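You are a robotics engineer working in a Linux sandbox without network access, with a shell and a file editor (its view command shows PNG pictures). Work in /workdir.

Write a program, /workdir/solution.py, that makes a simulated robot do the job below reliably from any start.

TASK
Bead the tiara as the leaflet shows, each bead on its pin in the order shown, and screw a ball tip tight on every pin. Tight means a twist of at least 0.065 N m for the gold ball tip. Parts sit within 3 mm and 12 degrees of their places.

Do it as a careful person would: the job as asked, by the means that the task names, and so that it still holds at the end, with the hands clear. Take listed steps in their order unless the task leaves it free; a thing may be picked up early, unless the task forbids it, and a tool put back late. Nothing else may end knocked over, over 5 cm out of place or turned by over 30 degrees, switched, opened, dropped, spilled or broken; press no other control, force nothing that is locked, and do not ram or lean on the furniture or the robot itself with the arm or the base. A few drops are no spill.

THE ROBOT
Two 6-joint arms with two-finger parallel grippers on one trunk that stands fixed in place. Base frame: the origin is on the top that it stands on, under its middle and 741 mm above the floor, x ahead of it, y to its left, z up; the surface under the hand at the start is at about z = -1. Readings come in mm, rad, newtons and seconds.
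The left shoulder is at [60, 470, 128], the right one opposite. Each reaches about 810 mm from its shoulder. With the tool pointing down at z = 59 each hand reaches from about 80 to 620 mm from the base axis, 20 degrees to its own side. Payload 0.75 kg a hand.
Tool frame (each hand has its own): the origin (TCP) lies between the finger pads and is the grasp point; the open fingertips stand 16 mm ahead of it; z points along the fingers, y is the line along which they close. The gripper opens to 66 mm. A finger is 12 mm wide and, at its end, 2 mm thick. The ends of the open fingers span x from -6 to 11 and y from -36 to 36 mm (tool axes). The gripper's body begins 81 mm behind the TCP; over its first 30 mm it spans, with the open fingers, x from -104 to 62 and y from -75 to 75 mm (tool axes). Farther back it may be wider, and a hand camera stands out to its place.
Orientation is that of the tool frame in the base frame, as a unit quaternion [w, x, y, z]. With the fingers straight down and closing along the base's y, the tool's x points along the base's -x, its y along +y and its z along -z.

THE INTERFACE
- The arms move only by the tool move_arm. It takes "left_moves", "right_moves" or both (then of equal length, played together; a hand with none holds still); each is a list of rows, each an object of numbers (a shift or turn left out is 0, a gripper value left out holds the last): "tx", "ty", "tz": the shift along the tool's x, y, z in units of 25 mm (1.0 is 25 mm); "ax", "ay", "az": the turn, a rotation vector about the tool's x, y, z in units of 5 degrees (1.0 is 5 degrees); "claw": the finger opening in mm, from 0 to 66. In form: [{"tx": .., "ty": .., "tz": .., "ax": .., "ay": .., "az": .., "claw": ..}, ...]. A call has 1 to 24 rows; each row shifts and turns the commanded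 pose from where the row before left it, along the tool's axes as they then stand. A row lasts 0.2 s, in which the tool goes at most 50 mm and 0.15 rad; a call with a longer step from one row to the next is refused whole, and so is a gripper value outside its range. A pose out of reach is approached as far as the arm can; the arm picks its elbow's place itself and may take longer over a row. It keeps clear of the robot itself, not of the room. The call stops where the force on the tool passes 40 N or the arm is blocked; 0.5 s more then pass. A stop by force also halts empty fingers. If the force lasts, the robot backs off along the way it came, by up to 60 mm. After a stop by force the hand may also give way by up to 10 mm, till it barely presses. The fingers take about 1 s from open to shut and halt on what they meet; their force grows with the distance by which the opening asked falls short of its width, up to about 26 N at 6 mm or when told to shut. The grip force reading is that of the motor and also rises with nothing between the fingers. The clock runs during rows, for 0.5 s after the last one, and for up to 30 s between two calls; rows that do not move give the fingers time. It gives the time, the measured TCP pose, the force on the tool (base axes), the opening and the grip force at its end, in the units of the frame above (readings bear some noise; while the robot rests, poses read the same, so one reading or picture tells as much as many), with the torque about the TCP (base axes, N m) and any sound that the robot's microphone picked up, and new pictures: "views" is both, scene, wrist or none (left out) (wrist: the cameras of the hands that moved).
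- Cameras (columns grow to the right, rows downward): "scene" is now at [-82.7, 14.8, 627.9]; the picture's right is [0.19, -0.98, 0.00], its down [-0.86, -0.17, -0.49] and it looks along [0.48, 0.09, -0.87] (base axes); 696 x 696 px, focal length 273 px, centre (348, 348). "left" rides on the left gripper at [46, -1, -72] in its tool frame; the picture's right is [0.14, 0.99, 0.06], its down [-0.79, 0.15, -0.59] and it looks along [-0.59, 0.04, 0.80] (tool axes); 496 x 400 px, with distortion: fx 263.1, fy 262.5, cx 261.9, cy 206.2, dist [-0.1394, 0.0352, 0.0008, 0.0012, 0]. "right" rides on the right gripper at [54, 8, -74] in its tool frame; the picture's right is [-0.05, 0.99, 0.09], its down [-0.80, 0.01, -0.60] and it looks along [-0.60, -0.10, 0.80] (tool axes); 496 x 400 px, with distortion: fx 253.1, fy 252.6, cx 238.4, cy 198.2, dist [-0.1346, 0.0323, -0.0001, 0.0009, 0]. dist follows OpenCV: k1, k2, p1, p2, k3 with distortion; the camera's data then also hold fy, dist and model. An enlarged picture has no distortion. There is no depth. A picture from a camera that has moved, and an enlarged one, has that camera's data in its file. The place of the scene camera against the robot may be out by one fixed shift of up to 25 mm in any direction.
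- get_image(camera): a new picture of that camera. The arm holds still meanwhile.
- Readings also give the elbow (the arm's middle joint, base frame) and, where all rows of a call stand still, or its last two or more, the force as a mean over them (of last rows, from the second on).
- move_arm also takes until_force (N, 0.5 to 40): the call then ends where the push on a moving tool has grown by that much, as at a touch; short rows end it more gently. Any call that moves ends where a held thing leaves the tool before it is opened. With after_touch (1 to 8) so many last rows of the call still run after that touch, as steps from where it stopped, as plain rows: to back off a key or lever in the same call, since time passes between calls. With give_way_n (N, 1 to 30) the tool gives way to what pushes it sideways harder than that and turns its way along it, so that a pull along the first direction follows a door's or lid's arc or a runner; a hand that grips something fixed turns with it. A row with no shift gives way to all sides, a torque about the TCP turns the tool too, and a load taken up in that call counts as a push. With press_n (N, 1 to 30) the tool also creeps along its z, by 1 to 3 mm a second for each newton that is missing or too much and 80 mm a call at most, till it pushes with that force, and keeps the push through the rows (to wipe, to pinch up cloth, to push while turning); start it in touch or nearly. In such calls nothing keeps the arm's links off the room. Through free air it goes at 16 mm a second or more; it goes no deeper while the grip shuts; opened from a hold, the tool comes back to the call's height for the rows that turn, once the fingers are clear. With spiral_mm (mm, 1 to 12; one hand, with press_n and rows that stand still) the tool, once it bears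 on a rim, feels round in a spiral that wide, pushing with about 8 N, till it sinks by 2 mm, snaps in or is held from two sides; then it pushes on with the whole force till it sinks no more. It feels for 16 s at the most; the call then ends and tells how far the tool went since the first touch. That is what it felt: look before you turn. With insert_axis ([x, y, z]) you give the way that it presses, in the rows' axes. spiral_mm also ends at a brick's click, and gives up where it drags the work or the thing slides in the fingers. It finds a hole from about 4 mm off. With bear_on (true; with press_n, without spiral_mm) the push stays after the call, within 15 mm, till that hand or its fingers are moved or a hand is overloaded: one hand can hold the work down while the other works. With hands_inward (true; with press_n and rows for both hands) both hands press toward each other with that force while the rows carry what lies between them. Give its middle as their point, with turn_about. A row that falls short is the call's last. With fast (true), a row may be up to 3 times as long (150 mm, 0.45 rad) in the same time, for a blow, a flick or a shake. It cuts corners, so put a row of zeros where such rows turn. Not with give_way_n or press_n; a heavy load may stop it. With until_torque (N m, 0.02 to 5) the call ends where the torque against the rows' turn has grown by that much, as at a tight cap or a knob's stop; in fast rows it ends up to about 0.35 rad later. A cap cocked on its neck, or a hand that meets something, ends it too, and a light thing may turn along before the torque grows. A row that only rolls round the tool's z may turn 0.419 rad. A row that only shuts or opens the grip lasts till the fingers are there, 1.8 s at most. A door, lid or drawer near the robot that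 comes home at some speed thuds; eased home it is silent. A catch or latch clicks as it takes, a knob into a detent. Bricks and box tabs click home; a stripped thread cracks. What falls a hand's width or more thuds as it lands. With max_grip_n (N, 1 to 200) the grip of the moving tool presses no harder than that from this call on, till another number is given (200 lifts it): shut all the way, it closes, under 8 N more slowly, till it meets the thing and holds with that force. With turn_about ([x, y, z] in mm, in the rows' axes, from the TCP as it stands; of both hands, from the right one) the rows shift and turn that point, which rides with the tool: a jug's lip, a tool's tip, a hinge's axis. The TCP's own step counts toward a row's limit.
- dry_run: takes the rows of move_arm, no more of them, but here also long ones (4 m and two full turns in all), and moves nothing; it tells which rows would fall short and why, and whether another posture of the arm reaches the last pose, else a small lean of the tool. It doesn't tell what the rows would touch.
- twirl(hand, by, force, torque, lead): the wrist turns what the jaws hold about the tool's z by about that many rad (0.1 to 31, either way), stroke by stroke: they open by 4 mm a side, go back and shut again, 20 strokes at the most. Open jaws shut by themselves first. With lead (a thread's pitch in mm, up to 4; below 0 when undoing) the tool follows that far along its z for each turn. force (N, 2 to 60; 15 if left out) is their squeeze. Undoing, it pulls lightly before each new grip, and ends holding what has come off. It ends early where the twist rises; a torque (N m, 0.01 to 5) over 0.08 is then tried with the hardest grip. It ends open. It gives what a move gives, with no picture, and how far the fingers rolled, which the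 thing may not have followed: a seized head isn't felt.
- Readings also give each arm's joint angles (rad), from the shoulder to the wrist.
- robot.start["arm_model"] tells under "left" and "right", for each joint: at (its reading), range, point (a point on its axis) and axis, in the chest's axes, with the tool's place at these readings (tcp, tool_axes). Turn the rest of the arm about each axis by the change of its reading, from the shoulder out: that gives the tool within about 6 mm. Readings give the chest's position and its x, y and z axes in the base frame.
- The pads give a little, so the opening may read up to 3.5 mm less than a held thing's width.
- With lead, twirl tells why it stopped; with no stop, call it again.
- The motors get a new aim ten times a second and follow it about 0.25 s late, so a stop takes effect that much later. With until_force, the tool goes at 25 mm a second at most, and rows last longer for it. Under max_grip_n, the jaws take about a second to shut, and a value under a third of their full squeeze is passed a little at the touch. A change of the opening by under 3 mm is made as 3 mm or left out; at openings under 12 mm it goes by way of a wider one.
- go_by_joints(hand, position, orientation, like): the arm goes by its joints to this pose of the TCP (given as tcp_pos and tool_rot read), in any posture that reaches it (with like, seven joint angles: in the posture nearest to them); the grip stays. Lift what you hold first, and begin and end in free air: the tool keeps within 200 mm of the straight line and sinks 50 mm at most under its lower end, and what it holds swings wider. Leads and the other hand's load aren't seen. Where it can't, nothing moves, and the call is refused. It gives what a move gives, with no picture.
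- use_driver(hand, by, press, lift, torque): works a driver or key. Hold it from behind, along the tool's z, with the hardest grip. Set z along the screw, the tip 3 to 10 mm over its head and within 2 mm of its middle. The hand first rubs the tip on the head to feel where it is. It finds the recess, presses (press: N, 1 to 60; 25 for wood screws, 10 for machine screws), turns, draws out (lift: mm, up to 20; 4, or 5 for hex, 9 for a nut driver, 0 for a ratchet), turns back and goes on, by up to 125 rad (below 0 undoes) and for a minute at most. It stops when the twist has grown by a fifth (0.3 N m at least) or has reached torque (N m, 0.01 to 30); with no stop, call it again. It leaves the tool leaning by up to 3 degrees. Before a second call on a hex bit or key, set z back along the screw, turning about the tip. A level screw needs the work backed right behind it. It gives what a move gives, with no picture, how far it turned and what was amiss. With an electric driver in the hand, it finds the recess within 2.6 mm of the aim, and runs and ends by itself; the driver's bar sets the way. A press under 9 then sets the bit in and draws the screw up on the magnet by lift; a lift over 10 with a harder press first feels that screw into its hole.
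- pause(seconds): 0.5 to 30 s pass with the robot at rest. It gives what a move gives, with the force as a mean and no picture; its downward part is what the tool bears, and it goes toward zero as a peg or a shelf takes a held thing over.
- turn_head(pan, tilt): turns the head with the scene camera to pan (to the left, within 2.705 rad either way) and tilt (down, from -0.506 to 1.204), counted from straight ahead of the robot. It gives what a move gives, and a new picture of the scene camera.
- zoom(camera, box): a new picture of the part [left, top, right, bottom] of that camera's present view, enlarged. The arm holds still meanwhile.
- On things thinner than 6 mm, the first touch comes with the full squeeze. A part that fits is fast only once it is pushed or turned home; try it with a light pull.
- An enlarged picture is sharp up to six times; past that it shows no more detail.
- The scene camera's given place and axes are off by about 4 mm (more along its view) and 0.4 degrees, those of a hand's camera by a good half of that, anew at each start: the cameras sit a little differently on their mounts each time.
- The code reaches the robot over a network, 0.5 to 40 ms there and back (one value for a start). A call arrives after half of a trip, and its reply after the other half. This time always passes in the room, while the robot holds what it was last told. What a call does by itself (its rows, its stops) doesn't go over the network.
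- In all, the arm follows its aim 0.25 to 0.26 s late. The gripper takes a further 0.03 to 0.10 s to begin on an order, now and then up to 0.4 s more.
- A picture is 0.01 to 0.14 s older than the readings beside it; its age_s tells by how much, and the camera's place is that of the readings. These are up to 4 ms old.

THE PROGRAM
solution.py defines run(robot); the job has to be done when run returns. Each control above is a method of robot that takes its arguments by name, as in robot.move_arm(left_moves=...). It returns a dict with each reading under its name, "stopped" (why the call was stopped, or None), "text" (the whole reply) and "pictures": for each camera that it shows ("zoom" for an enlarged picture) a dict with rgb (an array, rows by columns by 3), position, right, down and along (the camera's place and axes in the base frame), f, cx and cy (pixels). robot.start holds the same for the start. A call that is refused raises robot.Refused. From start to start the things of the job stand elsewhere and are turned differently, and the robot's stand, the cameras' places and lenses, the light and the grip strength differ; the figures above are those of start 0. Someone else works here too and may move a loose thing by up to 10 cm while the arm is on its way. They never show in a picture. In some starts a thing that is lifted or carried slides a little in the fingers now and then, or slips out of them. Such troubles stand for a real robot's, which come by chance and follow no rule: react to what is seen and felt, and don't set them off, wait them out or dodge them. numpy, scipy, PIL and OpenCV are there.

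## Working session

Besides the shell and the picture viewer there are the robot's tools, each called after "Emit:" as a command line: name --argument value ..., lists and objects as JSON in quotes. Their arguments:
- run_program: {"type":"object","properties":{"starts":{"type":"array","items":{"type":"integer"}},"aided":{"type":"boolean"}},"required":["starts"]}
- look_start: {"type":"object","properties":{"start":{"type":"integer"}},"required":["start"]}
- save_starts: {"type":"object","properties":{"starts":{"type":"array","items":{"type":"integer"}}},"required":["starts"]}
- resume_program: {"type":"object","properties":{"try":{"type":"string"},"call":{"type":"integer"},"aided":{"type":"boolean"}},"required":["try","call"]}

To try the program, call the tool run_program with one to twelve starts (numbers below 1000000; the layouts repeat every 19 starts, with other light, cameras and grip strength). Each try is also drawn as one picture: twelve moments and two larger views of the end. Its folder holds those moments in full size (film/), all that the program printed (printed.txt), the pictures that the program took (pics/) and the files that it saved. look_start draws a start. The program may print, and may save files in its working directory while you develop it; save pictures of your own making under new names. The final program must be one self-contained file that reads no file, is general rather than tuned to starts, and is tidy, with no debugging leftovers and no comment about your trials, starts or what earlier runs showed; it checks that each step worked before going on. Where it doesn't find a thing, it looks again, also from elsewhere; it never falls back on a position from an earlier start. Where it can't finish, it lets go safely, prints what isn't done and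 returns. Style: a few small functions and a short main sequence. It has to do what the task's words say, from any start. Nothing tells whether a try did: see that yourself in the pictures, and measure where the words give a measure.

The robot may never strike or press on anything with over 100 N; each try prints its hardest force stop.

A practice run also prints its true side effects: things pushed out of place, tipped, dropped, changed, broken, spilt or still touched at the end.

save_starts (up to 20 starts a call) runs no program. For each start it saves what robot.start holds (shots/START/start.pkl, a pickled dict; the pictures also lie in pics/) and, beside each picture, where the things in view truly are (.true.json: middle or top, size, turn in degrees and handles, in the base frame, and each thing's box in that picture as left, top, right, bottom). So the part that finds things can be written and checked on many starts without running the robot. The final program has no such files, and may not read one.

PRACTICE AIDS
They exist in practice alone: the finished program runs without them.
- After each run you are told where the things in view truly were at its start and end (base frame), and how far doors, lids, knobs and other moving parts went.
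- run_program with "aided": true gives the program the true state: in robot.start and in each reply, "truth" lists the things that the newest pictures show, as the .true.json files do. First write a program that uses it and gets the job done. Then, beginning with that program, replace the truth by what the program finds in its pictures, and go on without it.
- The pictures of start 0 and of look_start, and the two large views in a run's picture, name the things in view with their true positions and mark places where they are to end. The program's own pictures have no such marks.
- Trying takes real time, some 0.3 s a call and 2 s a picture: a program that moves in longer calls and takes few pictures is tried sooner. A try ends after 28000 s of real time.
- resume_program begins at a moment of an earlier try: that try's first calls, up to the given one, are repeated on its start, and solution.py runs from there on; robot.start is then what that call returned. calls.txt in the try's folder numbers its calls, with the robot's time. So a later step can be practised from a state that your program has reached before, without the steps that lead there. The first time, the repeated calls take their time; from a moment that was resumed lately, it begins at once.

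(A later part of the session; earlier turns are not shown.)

```bash
cd /workdir && cut -c1-210 runs/023_start2/printed.txt | head -210
```

```text
[53 v19 113s] calibrated [244.1   -9.01  10.26] 1.005 [ 0.7 -0.2  0.2 -2.9  0.6 -3.7] [ 0.9  0.6  0.  -0.4 -1.8  6.6]
[60 v25 122s] survey [('yell', 178, -240, 18), ('red ', 244, 89, 19), ('blue', 353, 151, 17), ('whit', 349, 235, 18), ('red ', 157, -293, 8), ('ball', 184, -109, 17), ('red ', 70, -162, 8), ('blue', 216, -155, 
[60 v25 122s] STEP purple bead centre
[62 v26 125s]   learn purple bead 0.64 [ 60.6 -95.2   9.8] lean 0 az 0 votes 0.81 0.59 up 0.81 true[ 1.4 -1.8 -0.8] tilt 0 yaw -174.0
[65 v27 132s]   NOT SEEN purple bead [ 60.55 -95.18   9.85] true[ 1.4 -1.8 -0.8] tilt 0 yaw -174.0
[68 v28 140s]   learn purple bead 0.66 [ 60.4 -95.5  10.4] lean 0 az 0 votes 1.59 1.18 up 1.59 true[ 1.6 -1.5 -1.4] tilt 0 yaw -174.0
[68 v28 140s]  plan left tilt 0 phi 0 open 31 direct 
[71 v29 146s]   learn purple bead 0.71 [ 60.4 -94.4   8.3] lean 0 az 0 votes 2.48 1.64 up 2.48 true[ 1.6 -2.6  0.7] tilt 0 yaw -174.0
[75 v29 151s]  take True (array([2.8, 0. , 8.2]), 20.4, 33.4)
[77 v30 153s]   held 0.50 [ 2.9 -0.  10.4] moved [ 0.1 -0.   2.2] lean 1 az -81 true[ 2.3 -1.5  1.7] tilt 0 yaw -174.0
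[77 v30 153s]   tiara 0.57 moved [ 0.4 -0.   0. ] -0.1 true[ 0.5 -2.4  0.5] tilt 0 yaw -96.0
[82 v30 159s]   enter 0 misses [-0.7  0.4 -0.7] [-0.6 -0.2 -0.2] [-0.7 -0.4  0.4] F [0.0, 0.2, 2.2]
[84 v30 165s]   slide True [-1.1  1.   0. ] [-0.6 -0.1  0.8] F [0.4, -0.9, 1.4]
[86 v31 167s]   top None 0.67 true[ 1.5 -1.6  0.6] tilt 0 yaw -173.0
purple bead for the centre pin: the purple bead is not seen on the centre pin
[94 v37 177s] survey [('yell', 178, -240, 18), ('red ', 244, 89, 19), ('blue', 354, 152, 17), ('whit', 349, 235, 18), ('red ', 157, -293, 8), ('ball', 184, -109, 17), ('red ', 70, -162, 8), ('blue', 218, -154, 
[96 v38 180s]   top (array([-0.5,  1. ,  0. ]), 'in tool', array([ 1. ,  0.5, 73.6])) 0.72 true[ 1.5 -1.6  0.6] tilt 0 yaw -173.0
[96 v38 180s] STEP blue bead left outer
[99 v39 185s]   learn blue bead 0.71 [353.3 152.6  17.4] lean 70 az -45 votes 0.67 0.53 up 0.26 true[ 1.7 -3.6 -0.4] tilt 90 yaw 43.0
[101 v40 188s]   learn blue bead 0.77 [352.9 152.7  17.8] lean 89 az 135 votes 1.27 0.84 up 0.31 true[ 2.1 -3.7 -0.8] tilt 90 yaw 43.0
[101 v40 189s]  plan left tilt -23 phi 66 open 23 stage 
[103 v41 193s]   learn blue bead 0.74 [353.1 152.7  18. ] lean 90 az 135 votes 1.89 1.03 up 0.65 true[ 1.9 -3.7 -1. ] tilt 90 yaw 43.0
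[107 v41 204s]  take True (array([ 4.1, -0. , 10.3]), 11.9, 32.8)
[109 v42 210s]   held 0.69 [ 4.1  0.  10.1] moved [-0.   0.  -0.2] lean 17 az -148 true[ 1.9 -3.7  0.1] tilt 15 yaw 53.0
[113 v42 217s]  set down [251.1   0.3  32.9] lean 17 az -148
[115 v43 221s]   learn blue bead 0.80 [253.9   2.3  33.9] lean 0 az 0 votes 0.98 0.44 up 0.98 true[ 2.1 -3.3 -0.9] tilt 0 yaw 52.0
[117 v44 224s]   learn blue bead 0.76 [253.8   1.9  33.2] lean 0 az 0 votes 1.94 0.58 up 1.94 true[ 2.2 -2.9 -0.2] tilt 0 yaw 52.0
[117 v44 224s]  plan right tilt 0 phi 0 open 23 direct 
[120 v45 231s]   learn blue bead 0.67 [253.7   2.   33.3] lean 0 az 0 votes 2.79 0.78 up 2.79 true[ 2.3 -3.  -0.3] tilt 0 yaw 52.0
[124 v45 237s]  take True (array([ 1.8, -0. ,  7.7]), 12.3, 32.4)
[126 v46 240s]   held 0.51 [1.9 0.  7.5] moved [ 0.1  0.  -0.2] lean 1 az -9 true[ 2.4 -2.1 -0.2] tilt 0 yaw 22.0
[126 v46 240s]   tiara 0.71 moved [-0.5  0.7 -0. ] -0.2 true[ 1.  -3.2  0.5] tilt 0 yaw -96.0
[131 v46 246s]   enter 0 misses [ 0.3 -0.1  1.5] [0.5 0.2 2.5] [-0.5  0.5 -1.7] F [1.1, 1.0, 1.6]
[133 v46 251s]   slide True [-0.8  0.1 -1.4] [-0.9  0.6  0.1] F [-0.3, 1.0, 4.2]
[135 v47 253s]   top (array([-0. ,  0.4,  0. ]), 'in tool', array([ 0.7, -0.3,  7.6])) 0.58 true[ 2.9 -2.3  0.5] tilt 0 yaw 23.0
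[136 v47 254s] STEP red bead left inner
[139 v48 260s]   learn red bead 0.69 [245.   88.7  20.2] lean 0 az 0 votes 0.88 0.71 up 0.88 true[ 2.  -3.7 -1.2] tilt 0 yaw 115.0
[141 v49 263s]   learn red bead 0.63 [245.2  87.8  19.1] lean 0 az 0 votes 1.73 0.95 up 1.73 true[ 1.8 -2.8 -0.1] tilt 0 yaw 115.0
[141 v49 264s]  plan left tilt -12 phi -12 open 27 direct 
[143 v50 267s]   learn red bead 0.70 [245.2  87.8  19.1] lean 0 az 0 votes 2.59 1.60 up 2.59 true[ 1.8 -2.8 -0.1] tilt 0 yaw 115.0
[147 v50 273s]  take True (array([4.2, 0. , 9.6]), 16.9, 33.4)
[149 v51 275s]   held 0.50 [4.4 0.  9.8] moved [0.2 0.  0.1] lean 0 az 124 true[ 3.  -2.1 -0.3] tilt 0 yaw 100.0
[149 v51 275s]   tiara 0.64 moved [-0.5 -0.6  0. ] -0.8 true[ 1.5 -1.7  0.5] tilt 0 yaw -97.0
[154 v51 282s]   enter 0 misses [-0.3  1.2 -1.9] [ 1.4  0.5 -0.5] [-0.7  0.2 -0.4] F [-0.7, 1.4, 0.6]
[156 v51 286s]   slide True [-0.   0.4 -0.2] [-0.9  0.5  1.5] F [-0.2, -0.8, 1.5]
[158 v52 288s]   top (array([-0.1,  0.1,  0. ]), 'in tool', array([ 5. ,  1.1, 12.6])) 0.45 true[ 1.5 -2.4  1.1] tilt 0 yaw 100.0
[159 v52 290s] STEP red bead right inner
[162 v53 296s]   learn red bead 0.62 [ 159.1 -294.    10.5] lean 0 az 0 votes 0.80 0.78 up 0.80 true[-0.1 -2.  -2.5] tilt 0 yaw 158.0
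[164 v54 299s]   NOT SEEN red bead [ 159.09 -293.97   10.46] true[-0.1 -2.  -2.5] tilt 0 yaw 158.0
[167 v55 304s]   learn red bead 0.57 [ 160.8 -293.4    8.2] lean 0 az 0 votes 1.53 1.08 up 1.53 true[-1.8 -2.6 -0.2] tilt 0 yaw 158.0
[167 v55 305s]  plan right tilt -12 phi -12 open 23 direct 
[169 v56 307s]   learn red bead 0.60 [ 160.9 -293.4    7.9] lean 0 az 0 votes 2.30 1.67 up 2.30 true[-1.9 -2.6  0.1] tilt 0 yaw 158.0
[173 v56 311s]  take True (array([ 3.7, -0. ,  8.5]), 15.9, 33.3)
[176 v57 320s]   held 0.61 [ 3.8 -0.1  8.3] moved [ 0.  -0.1 -0.2] lean 0 az -38 true[ 0.6 -2.2 -0.3] tilt 1 yaw -8.0
[176 v57 320s]   tiara 0.70 moved [0.8 0.8 0. ] 0.1 true[-0.3 -2.4  0.5] tilt 0 yaw -96.0
[181 v57 327s]   enter 0 misses [-0.2 -0.9  1. ] [-1.7 -0.5 -0.1] [-0.1  0.6  0.1] F [0.3, 0.1, 1.1]
[183 v57 332s]   slide True [ 0.1  0.6 -0.6] [0.3 0.5 0.1] F [-0.1, 1.0, 1.2]
[185 v58 334s]   top (array([0.5, 1.2, 0. ]), 'in tool', array([ 3.5, -0.8,  9.6])) 0.43 true[ 1.4 -2.3  1.1] tilt 0 yaw -8.0
[186 v58 336s] STEP blue bead right outer
[188 v59 338s]   learn blue bead 0.50 [ 221.5 -150.9   16.2] lean 70 az 104 votes 0.46 0.39 up 0.11 true[-0.5 -5.1  1.8] tilt 90 yaw 1.0
[190 v60 341s]   learn blue bead 0.78 [ 220.8 -151.8   17.8] lean 91 az 91 votes 0.91 0.66 up 0.15 true[ 0.2 -4.2  0.2] tilt 90 yaw 1.0
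[190 v60 342s]  plan right tilt 35 phi -54 open 23 direct 
[192 v61 345s]   learn blue bead 0.80 [ 221.2 -152.5   17. ] lean 90 az 91 votes 1.69 1.29 up 0.18 true[-0.2 -3.5  1. ] tilt 90 yaw 1.0
[196 v61 352s]  take True (array([ 3.6, -0. , 11.4]), 11.9, 32.7)
[199 v62 361s]   held 0.60 [ 3.1 -0.  11.1] moved [-0.5 -0.  -0.3] lean 0 az -34 true[-0.8 -2.5  0.4] tilt 1 yaw -69.0
[199 v62 361s]   tiara 0.67 moved [ 0.7  0.3 -0. ] -0.8 true[-0.  -2.9  0.5] tilt 0 yaw -98.0
[204 v62 368s]   enter 0 misses [1.  0.5 0.1] [ 0.8  0.4 -0.1] [ 0.7 -0.1  4.7] F [-0.9, -6.0, 9.4]
[204 v62 368s]   slide False [ 0.8  0.4 -0.1] [ 0.7 -0.1  4.7] F [-0.9, -6.0, 9.4]
[206 v63 371s]   held 0.53 [ 3.1 -0.  11.2] moved [ 0.  -0.   0.1] lean 0 az 165 true[-0.5 -1.7  0.8] tilt 1 yaw -69.0
[206 v63 371s]   tiara 0.68 moved [-0.1 -0.4 -0. ] -0.0 true[ 0.1 -2.6  0.5] tilt 0 yaw -98.0
[211 v63 378s]   enter 0 misses [-0.6  0.3  0.6] [-0.7  0.1  0.5] [-0.5 -0.4  1.1] F [0.3, 0.3, 1.8]
[213 v63 385s]   slide True [-0.2 -0.   0.1] [0.4 0.5 0.1] F [-0.3, -0.9, 2.4]
[215 v64 388s]   top None 0.67 true[ 0.5 -2.   0.5] tilt 0 yaw -69.0
blue bead for the right outer pin: the blue bead is not seen on the right outer pin
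[224 v70 398s] survey [('yell', 178, -240, 18), ('whit', 349, 235, 18), ('ball', 184, -109, 17), ('red ', 70, -162, 8), ('ball', 194, 259, 17), ('ball', 298, 174, 17), ('blue', 148, -2, 17), ('whit', 266, 320, 
[226 v71 401s]   top (array([-0.7,  1. ,  0. ]), 'in tool', array([-0.4,  3.2, 66. ])) 0.56 true[ 0.5 -2.   0.5] tilt 0 yaw -69.0
[226 v71 401s] STEP white bead right inner
[229 v72 407s]   learn white bead 0.87 [ 24.1 121.1   8. ] lean 0 az 0 votes 1.06 0.61 up 1.06 true[ 2.9 -4.1 -2. ] tilt 0 yaw -127.0
[232 v73 413s]   NOT SEEN white bead [ 24.07 121.13   8.02] true[ 2.9 -4.1 -2. ] tilt 0 yaw -127.0
[235 v74 421s]   learn white bead 0.93 [ 24.9 119.3   5.2] lean 0 az 0 votes 2.19 1.07 up 2.19 true[ 2.1 -2.3  0.8] tilt 0 yaw -127.0
[235 v74 422s]  plan left tilt -6 phi -6 open 24 direct 
[237 v75 427s]   learn white bead 0.81 [ 24.9 119.4   5.2] lean 0 az 0 votes 3.17 1.58 up 3.17 true[ 2.1 -2.4  0.8] tilt 0 yaw -127.0
[241 v75 431s]  take True (array([ 2.3,  0. , 10.2]), 13.4, 32.8)
[243 v76 437s]   held 0.67 [ 2.5  0.  10.1] moved [ 0.2  0.  -0. ] lean 1 az -48 true[ 2.5 -3.1  0. ] tilt 0 yaw -143.0
[243 v76 438s]   tiara 0.51 moved [-1.  1. -0.] -0.2 true[ 1.1 -3.6  0.5] tilt 0 yaw -99.0
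[248 v76 446s]   enter 0 misses [-1.1  0.3 -0.7] [-0.7 -0.3  0.6] [-0.1  0.9  0.9] F [0.0, -1.1, 2.0]
[250 v76 455s]   slide True [0.4 0.  1.7] [-0.5  1.1 -0.4] F [-0.9, -1.9, 2.0]
[252 v77 457s]   top None 0.54 true[ 1.4 -2.3  0.4] tilt 0 yaw -143.0
white bead for the right inner pin: the white bead is not seen on the right inner pin
[261 v83 466s] survey [('yell', 178, -240, 18), ('whit', 349, 235, 18), ('ball', 184, -109, 17), ('red ', 70, -162, 8), ('ball', 194, 259, 17), ('ball', 298, 174, 17), ('blue', 148, -2, 17), ('whit', 266, 320, 
[263 v84 469s]   top (array([0.6, 1.1, 0. ]), 'in tool', array([ 0. , -2.9, 67.7])) 0.50 true[ 1.4 -2.3  0.4] tilt 0 yaw -143.0
[263 v84 469s] STEP white bead centre
[266 v85 474s]   learn white bead 0.85 [345.1 235.   21.9] lean 0 az 0 votes 1.02 0.61 up 1.02 true[ 3.9 -5.  -4.9] tilt 0 yaw 153.0
[268 v86 478s]   learn white bead 0.89 [346.2 233.2  18.4] lean 0 az 0 votes 2.13 1.07 up 2.13 true[ 2.8 -3.2 -1.4] tilt 0 yaw 153.0
[268 v86 479s]  plan left tilt 0 phi 0 open 24 direct 
[270 v87 485s]   learn white bead 0.85 [346.4 233.1  18.7] lean 0 az 0 votes 3.12 1.49 up 3.12 true[ 2.6 -3.1 -1.7] tilt 0 yaw 153.0
[274 v87 493s]  take True (array([ 3.2,  0. , 10.2]), 14.2, 32.8)
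[276 v88 496s]   held 0.72 [ 3.5 -0.  10.1] moved [ 0.3 -0.  -0.1] lean 1 az -122 true[ 3.  -2.3 -0.1] tilt 0 yaw 138.0
[276 v88 496s]   tiara 0.47 moved [ 1.  -2.2  0. ] 0.1 true[ 0.1 -1.4  0.5] tilt 0 yaw -99.0
[281 v88 504s]   enter 0 misses [1.  0.1 1. ] [ 0.7  1.1 -0.6] [-1.2  0.5 -2.3] F [-0.3, 1.5, 0.4]
[283 v88 511s]   slide True [-0.4  0.1 -0.7] [-0.4  0.5 -0.1] F [-1.0, -0.5, 1.7]
[285 v89 513s]   top None 0.58 true[ 1.9 -2.4  0.4] tilt 0 yaw 138.0
white bead for the centre pin: the white bead is not seen on the centre pin
[293 v95 522s] survey [('yell', 178, -240, 18), ('ball', 184, -109, 17), ('red ', 70, -162, 8), ('ball', 194, 259, 17), ('ball', 298, 174, 17), ('blue', 148, -2, 17), ('whit', 266, 320, 6), ('gree', 169, 238, 1
[295 v96 525s]   top None 0.45 true[ 1.9 -2.4  0.4] tilt 0 yaw 138.0
[298 v97 529s]   top (array([ 0.3, -0.7,  0. ]), 'in tool', array([ 2.1, -3.1, 70. ])) 0.55 true[ 1.9 -2.4  0.4] tilt 0 yaw 138.0
[298 v97 529s] STEP white bead left inner
[301 v98 534s]   learn white bead 0.84 [261.2 318.4  11. ] lean 0 az 0 votes 1.00 0.60 up 1.00 true[ 4.8 -4.4 -5. ] tilt 0 yaw 136.0
[303 v99 537s]   learn white bead 0.89 [263.5 317.    7.2] lean 0 az 0 votes 2.10 1.12 up 2.10 true[ 2.5 -3.  -1.2] tilt 0 yaw 136.0
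[303 v99 538s]  plan left tilt 0 phi 0 open 24 direct 
[305 v100 541s]   learn white bead 0.85 [263.5 317.    7.4] lean 0 az 0 votes 3.11 1.60 up 3.11 true[ 2.5 -3.  -1.4] tilt 0 yaw 136.0
[309 v100 545s]  take True (array([3.9, 0. , 8.9]), 13.8, 32.5)
[311 v101 548s]   held 0.65 [ 4.2 -0.   9. ] moved [ 0.3 -0.   0.1] lean 1 az -146 true[ 3.  -2.5 -0.6] tilt 0 yaw 90.0
[311 v101 548s]   tiara 0.59 moved [-0.5  0.4 -0. ] -0.4 true[ 0.6 -3.   0.5] tilt 0 yaw -97.0
[316 v101 555s]   enter 0 misses [ 0.9  1.3 -0.3] [ 0.2  1.4 -0.3] [-0.1  1.2 -0.3] F [0.3, -0.4, 1.0]
[318 v101 561s]   slide True [0.5 1.9 0. ] [ 0.3  1.9 -0.5] F [-0.1, 1.4, 1.5]
[320 v102 563s]   top (array([-0.4,  1.5,  0. ]), 'in tool', array([3.7, 0. , 9.2])) 0.62 true[ 2.6 -1.4  0.4] tilt 0 yaw 88.0
[321 v102 564s] STEP red bead centre
[324 v103 569s]   learn red bead 0.64 [  71.9 -166.3   12. ] lean 0 az 0 votes 0.84 0.64 up 0.84 true[ 0.1  1.3 -4. ] tilt 0 yaw 4.0
[326 v104 572s]   learn red bead 0.71 [  72.  -163.6    8.4] lean 0 az 0 votes 1.74 1.23 up 1.74 true[ 0.  -1.4 -0.4] tilt 0 yaw 4.0
[326 v104 572s]  plan right tilt 0 phi 0 open 27 direct 
[329 v105 577s]   learn red bead 0.59 [  71.9 -163.8    8.7] lean 0 az 0 votes 2.47 1.71 up 2.47 true[ 0.1 -1.2 -0.7] tilt 0 yaw 4.0
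[333 v105 580s]  take True (array([ 3.9, -0. ,  7.4]), 16.9, 32.8)
[335 v106 586s]   held 0.49 [ 3.9 -0.   7.5] moved [-0.  -0.   0.1] lean 0 az -152 true[ 1.  -2.7 -0.5] tilt 1 yaw -101.0
[335 v106 586s]   tiara 0.82 moved [-0.5  0.6  0. ] -0.0 true[ 1.1 -2.6  0.5] tilt 0 yaw -99.0
[340 v106 592s]   enter 0 misses [-0.2  1.   1. ] [0.5 0.6 0.7] [ 0.1 -0.1 -0.6] F [0.4, 1.5, 1.5]
[342 v106 600s]   slide True [ 0.  -0.9 -1.3] [-0.8 -0.8 -0.8] F [-0.2, 0.4, 4.9]
[344 v107 602s]   top None 0.62 true[ 0.8 -3.9  0.7] tilt 0 yaw -101.0
red bead for the centre pin: the red bead is not seen on the centre pin
[352 v113 611s] survey [('yell', 178, -240, 18), ('ball', 184, -109, 17), ('ball', 194, 259, 17), ('ball', 298, 174, 17), ('blue', 148, -2, 17), ('gree', 169, 238, 19), ('ball', 87, 26, 6), ('ball', 329, -102, 
[354 v114 614s]   top None 0.58 true[ 0.8 -3.9  0.7] tilt 0 yaw -101.0
[357 v115 618s]   top (array([-1., -1.,  0.]), 'in tool', array([ 2.7, -0.1, 68.2])) 0.61 true[ 0.8 -3.9  0.7] tilt 0 yaw -101.0
[357 v115 618s] STEP blue bead centre
[360 v116 624s]   NOT SEEN blue bead [147.61  -1.57  17.29] true[ 2.4 -3.4  0.7] tilt 90 yaw -27.0
[363 v117 628s]   learn blue bead 0.42 [147.7  -3.4  15.2] lean 70 az -120 votes 0.41 0.37 up 0.16 true[ 2.3 -1.6  2.8] tilt 90 yaw -27.0
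[366 v118 635s]   NOT SEEN blue bead [147.65  -3.4   15.21] true[ 2.3 -1.6  2.8] tilt 90 yaw -27.0
[373 v124 643s] survey [('yell', 178, -240, 18), ('ball', 184, -109, 17), ('ball', 194, 259, 17), ('ball', 298, 174, 17), ('blue', 148, -2, 17), ('gree', 169, 238, 19), ('ball', 87, 26, 6), ('ball', 329, -102, 
[375 v125 646s]   learn blue bead 0.44 [148.3  -2.   16.2] lean 70 az 75 votes 0.40 0.29 up 0.08 true[ 1.7 -3.   1.8] tilt 90 yaw -27.0
[378 v126 651s]   NOT SEEN blue bead [148.26  -1.95  16.17] true[ 1.7 -3.   1.8] tilt 90 yaw -27.0
[381 v127 658s]   learn blue bead 0.45 [146.7  -2.9  19.2] lean 70 az 75 votes 0.60 0.47 up 0.16 true[ 3.3 -2.1 -1.2] tilt 90 yaw -27.0
[381 v127 658s]  plan right tilt -12 phi -48 open 29 stage CROSS
[383 v128 660s]   NOT SEEN blue bead [146.71  -2.94  19.25] true[ 3.3 -2.1 -1.2] tilt 90 yaw -27.0
blue bead for the centre pin: the blue bead is not where it was seen
[390 v134 669s] survey [('yell', 178, -240, 18), ('ball', 184, -109, 17), ('ball', 194, 259, 17), ('ball', 298, 174, 17), ('blue', 148, -2, 17), ('gree', 169, 238, 19), ('ball', 87, 26, 6), ('ball', 329, -102, 
[392 v135 672s]   top None 0.16 None
[395 v136 677s]   top None 0.12 None
[398 v137 684s]   NOT SEEN blue bead [147.61  -1.57  17.29] true[ 2.4 -3.4  0.7] tilt 90 yaw -27.0
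[401 v138 689s]   NOT SEEN blue bead [147.61  -1.57  17.29] true[ 2.4 -3.4  0.7] tilt 90 yaw -27.0
[409 v144 700s] survey [('yell', 178, -240, 18), ('ball', 184, -109, 17), ('ball', 194, 259, 17), ('ball', 298, 174, 17), ('blue', 148, -2, 17), ('gree', 169, 238, 19), ('ball', 87, 26, 6), ('ball', 329, -102, 
[411 v145 704s]   learn blue bead 0.29 [146.3  -2.2  18.2] lean 70 az 90 votes 0.29 0.28 up 0.10 true[ 3.7 -2.8 -0.2] tilt 90 yaw -27.0
[411 v145 704s]   NOT SEEN blue bead [146.28  -2.15  18.21] true[ 3.7 -2.8 -0.2] tilt 90 yaw -27.0
[414 v146 710s]   learn blue bead 0.53 [147.6  -3.3  17.7] lean 70 az 60 votes 0.56 0.54 up -0.03 true[ 2.4 -1.7  0.3] tilt 90 yaw -27.0
[417 v147 717s]   learn blue bead 0.27 [147.4  -3.4  17.9] lean 70 az -105 votes 0.79 0.76 up 0.03 true[ 2.6 -1.6  0.1] tilt 90 yaw -27.0
[417 v147 717s]   NOT SEEN blue bead [147.39  -3.36  17.85] true[ 2.6 -1.6  0.1] tilt 90 yaw -27.0
[417 v147 718s]  plan right tilt -12 phi 24 open 29 stage CROSS
[419 v148 721s]   NOT SEEN blue bead [147.39  -3.36  17.85] true[ 2.6 -1.6  0.1] tilt 90 yaw -27.0
blue bead for the centre pin: the blue bead is not where it was seen
[426 v154 730s] survey [('yell', 178, -240, 18), ('ball', 184, -109, 17), ('ball', 194, 259, 17), ('ball', 298, 174, 17), ('blue', 148, -2, 17), ('gree', 169, 238, 19), ('ball', 87, 26, 6), ('ball', 329, -102, 
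[428 v155 733s]   top None 0.16 None
[431 v156 737s]   top None 0.13 None
[434 v157 743s]   learn blue bead 0.30 [147.8  -3.3  14.3] lean 90 az 45 votes 0.28 0.25 up 0.04 true[ 2.2 -1.7  3.7] tilt 90 yaw -27.0
[434 v157 743s]   NOT SEEN blue bead [147.76  -3.3   14.3 ] true[ 2.2 -1.7  3.7] tilt 90 yaw -27.0
[437 v158 748s]   NOT SEEN blue bead [147.76  -3.3   14.3 ] true[ 2.2 -1.7  3.7] tilt 90 yaw -27.0
[445 v164 759s] survey [('yell', 178, -240, 18), ('ball', 184, -109, 17), ('ball', 194, 259, 17), ('ball', 298, 174, 17), ('blue', 148, -2, 17), ('gree', 169, 238, 19), ('ball', 87, 26, 6), ('ball', 329, -102, 
[447 v165 763s]   learn blue bead 0.31 [146.3  -2.   15.3] lean 70 az 45 votes 0.31 0.31 up 0.11 true[ 3.7 -3.   2.7] tilt 90 yaw -27.0
[450 v166 768s]   NOT SEEN blue bead [146.27  -1.99  15.34] true[ 3.7 -3.   2.7] tilt 90 yaw -27.0
[453 v167 775s]   learn blue bead 0.49 [146.1  -3.3  18.5] lean 70 az 75 votes 0.52 0.49 up 0.27 true[ 3.9 -1.7 -0.5] tilt 90 yaw -27.0
[453 v167 775s]  plan right tilt -12 phi -48 open 29 stage CROSS
[455 v168 778s]   NOT SEEN blue bead [146.12  -3.29  18.46] true[ 3.9 -1.7 -0.5] tilt 90 yaw -27.0
blue bead for the centre pin: the blue bead is not where it was seen
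[462 v174 786s] survey [('yell', 178, -240, 18), ('ball', 184, -109, 17), ('ball', 194, 259, 17), ('ball', 298, 174, 17), ('blue', 148, -2, 17), ('gree', 169, 238, 19), ('ball', 87, 26, 6), ('ball', 329, -102, 
[464 v175 790s]   top None 0.18 None
[467 v176 794s]   top None 0.14 None
[470 v177 801s]   learn blue bead 0.43 [146.8  -3.2  18.1] lean 91 az 61 votes 0.38 0.36 up 0.06 true[ 3.2 -1.8 -0.1] tilt 90 yaw -27.0
[473 v178 806s]   learn blue bead 0.65 [147.9  -3.1  16.5] lean 90 az 61 votes 0.96 0.77 up 0.09 true[ 2.1 -1.9  1.5] tilt 90 yaw -27.0
[473 v178 807s]  plan right tilt -30 phi 60 open 23 direct 
[477 v179 818s]   learn blue bead 0.46 [148.   -3.   17.2] lean 90 az 61 votes 1.33 1.19 up 0.24 true[ 2.  -2.   0.8] tilt 90 yaw -27.0
[481 v179 830s]  take True (array([ 2. , -0. , 11.9]), 11.9, 33.1)
[483 v180 840s]   held 0.60 [ 2.5 -0.1 11.8] moved [ 0.4 -0.1 -0. ] lean 1 az 92 true[ 1.1 -2.5  0.9] tilt 1 yaw -84.0
[483 v180 840s]   tiara 0.48 moved [ 0.7 -1.3  0. ] 0.2 true[-0.6 -1.2  0.5] tilt 0 yaw -98.0
[488 v180 846s]   enter 0 misses [-0.2 -0.1 -0.4] [ 0.4 -0.4  0.4] [-0.1 -0.1  0.4] F [-0.6, 0.5, 1.6]
[490 v180 854s]   slide True [-0.6 -1.   0.7] [-0.4 -0.8 -0.4] F [0.3, 0.0, 1.5]
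[492 v181 856s]   top None 0.56 true[ 0.1 -2.4  1. ] tilt 0 yaw -84.0
blue bead for the centre pin: the blue bead is not seen on the centre pin
[500 v187 866s] survey [('yell', 178, -240, 18), ('ball', 184, -109, 17), ('ball', 194, 259, 17), ('ball', 298, 174, 17), ('gree', 169, 238, 19), ('ball', 87, 26, 6), ('ball', 329, -102, 17)]
[502 v188 869s]   top None 0.64 true[ 0.1 -2.4  1. ] tilt 0 yaw -84.0
[505 v189 874s]   top (array([-1.5, -1.1,  0. ]), 'in tool', array([ 1. , -1.6, 69.2])) 0.73 true[ 0.1 -2.4  1. ] tilt 0 yaw -84.0
[505 v189 874s] STEP ball tip left inner
[508 v190 879s]   learn ball tip 0.81 [194.1 255.3  16.2] lean 0 az 0 votes 0.85 0.61 up 0.85 true[ 0.9 -1.3  1.8] tilt 0 yaw -68.0
[510 v191 883s]   learn ball tip 0.82 [193.2 256.6  18.7] lean 0 az 0 votes 1.71 0.90 up 1.71 true[ 1.8 -2.6 -0.7] tilt 0 yaw -68.0
[510 v191 884s]  plan left tilt 0 phi 0 open 23 direct 
[512 v192 887s]   learn ball tip 0.80 [193.  256.6  18.6] lean 0 az 0 votes 2.56 1.34 up 2.56 true[ 2.  -2.6 -0.6] tilt 0 yaw -68.0
[516 v192 894s]  take True (array([ 0.3,  0. , 10.2]), 12.7, 33.1)
[518 v193 898s]   held 0.67 [ 0.3  0.1 11.2] moved [-0.   0.1  0.9] lean 0 az 149 true[ 2.1 -2.8  0.2] tilt 1 yaw -8.0
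[518 v193 899s]   tiara 0.52 moved [-0.8  1.3  0. ] 0.0 true[ 0.1 -3.5  0.5] tilt 0 yaw -97.0
[523 v193 909s]   enter 0 misses [-0.5 -1.7  0.9] [ 0.9 -1.5  1.9] [ 0.1 -0.2  2.7] F [-0.1, 1.6, 11.1]
[524 v194 909s]   held 0.72 [ 0.1 -0.  11.2] moved [-0.2 -0.1  0. ] lean 0 az 73 true[ 2.3 -2.4  1. ] tilt 0 yaw -8.0
[525 v194 919s]   stroke 75/75 False drift [-0.4  0.2 -0.2] w 12.7 F [-1.1, 3.1, 6.7] T -0.01
[527 v194 922s]   start True off [ 0.  -0.5  0. ]
[529 v195 924s]   top (array([ 0.1, -0.8, -0. ]), 'in tool', array([-1.5, -0. ,  6.1])) 0.71 true[ 2.3 -2.9 -0. ] tilt 0 yaw -82.0
[533 v195 936s]   stroke 74/75 False drift [-1.  -0.1 -0.2] w 13.0 F [-2.2, 6.4, 2.1] T 0.07
[536 v196 939s]   top (array([ 0.6, -0.1, -0. ]), 'in tool', array([1.9, 0.5, 8.4])) 0.72 true[ 2.2 -2.1 -0. ] tilt 0 yaw -156.0
[539 v196 951s]   stroke 74/75 False drift [-2.6  0.6 -0.2] w 12.9 F [1.1, -2.5, 0.3] T 0.04
[542 v197 955s]   top (array([ 0. ,  0.3, -0. ]), 'in tool', array([ 1.2, -0.8,  7.7])) 0.71 true[ 2.7 -2.  -0. ] tilt 0 yaw 129.0
[544 v197 967s]   stroke 74/75 False drift [-2.1  0.7 -0.2] w 12.7 F [-0.4, -3.3, 0.3] T 0.02
[547 v198 970s]   top (array([-0.1,  0.3, -0. ]), 'in tool', array([ 0.6, -0.1,  7.8])) 0.71 true[ 2.6 -2.4 -0. ] tilt 0 yaw 55.0
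[549 v198 981s]   stroke 75/75 False drift [-0.8  0.1  0.1] w 13.0 F [1.5, -2.8, 0.7] T 0.03
[552 v199 985s]   top (array([-0.1, -0.3, -0. ]), 'in tool', array([ 0.6, -0.4,  7.9])) 0.70 true[ 2.8 -2.7 -0. ] tilt 0 yaw -20.0
[554 v199 996s]   stroke 75/75 False drift [-0.9  0.2 -0.2] w 12.8 F [-0.4, -0.9, -0.3] T -0.01
[557 v200 1001s]   top (array([ 0.1,  0.2, -0. ]), 'in tool', array([ 0.7, -1.2,  7.9])) 0.69 true[ 2.8 -2.4 -0. ] tilt 0 yaw -94.0
```

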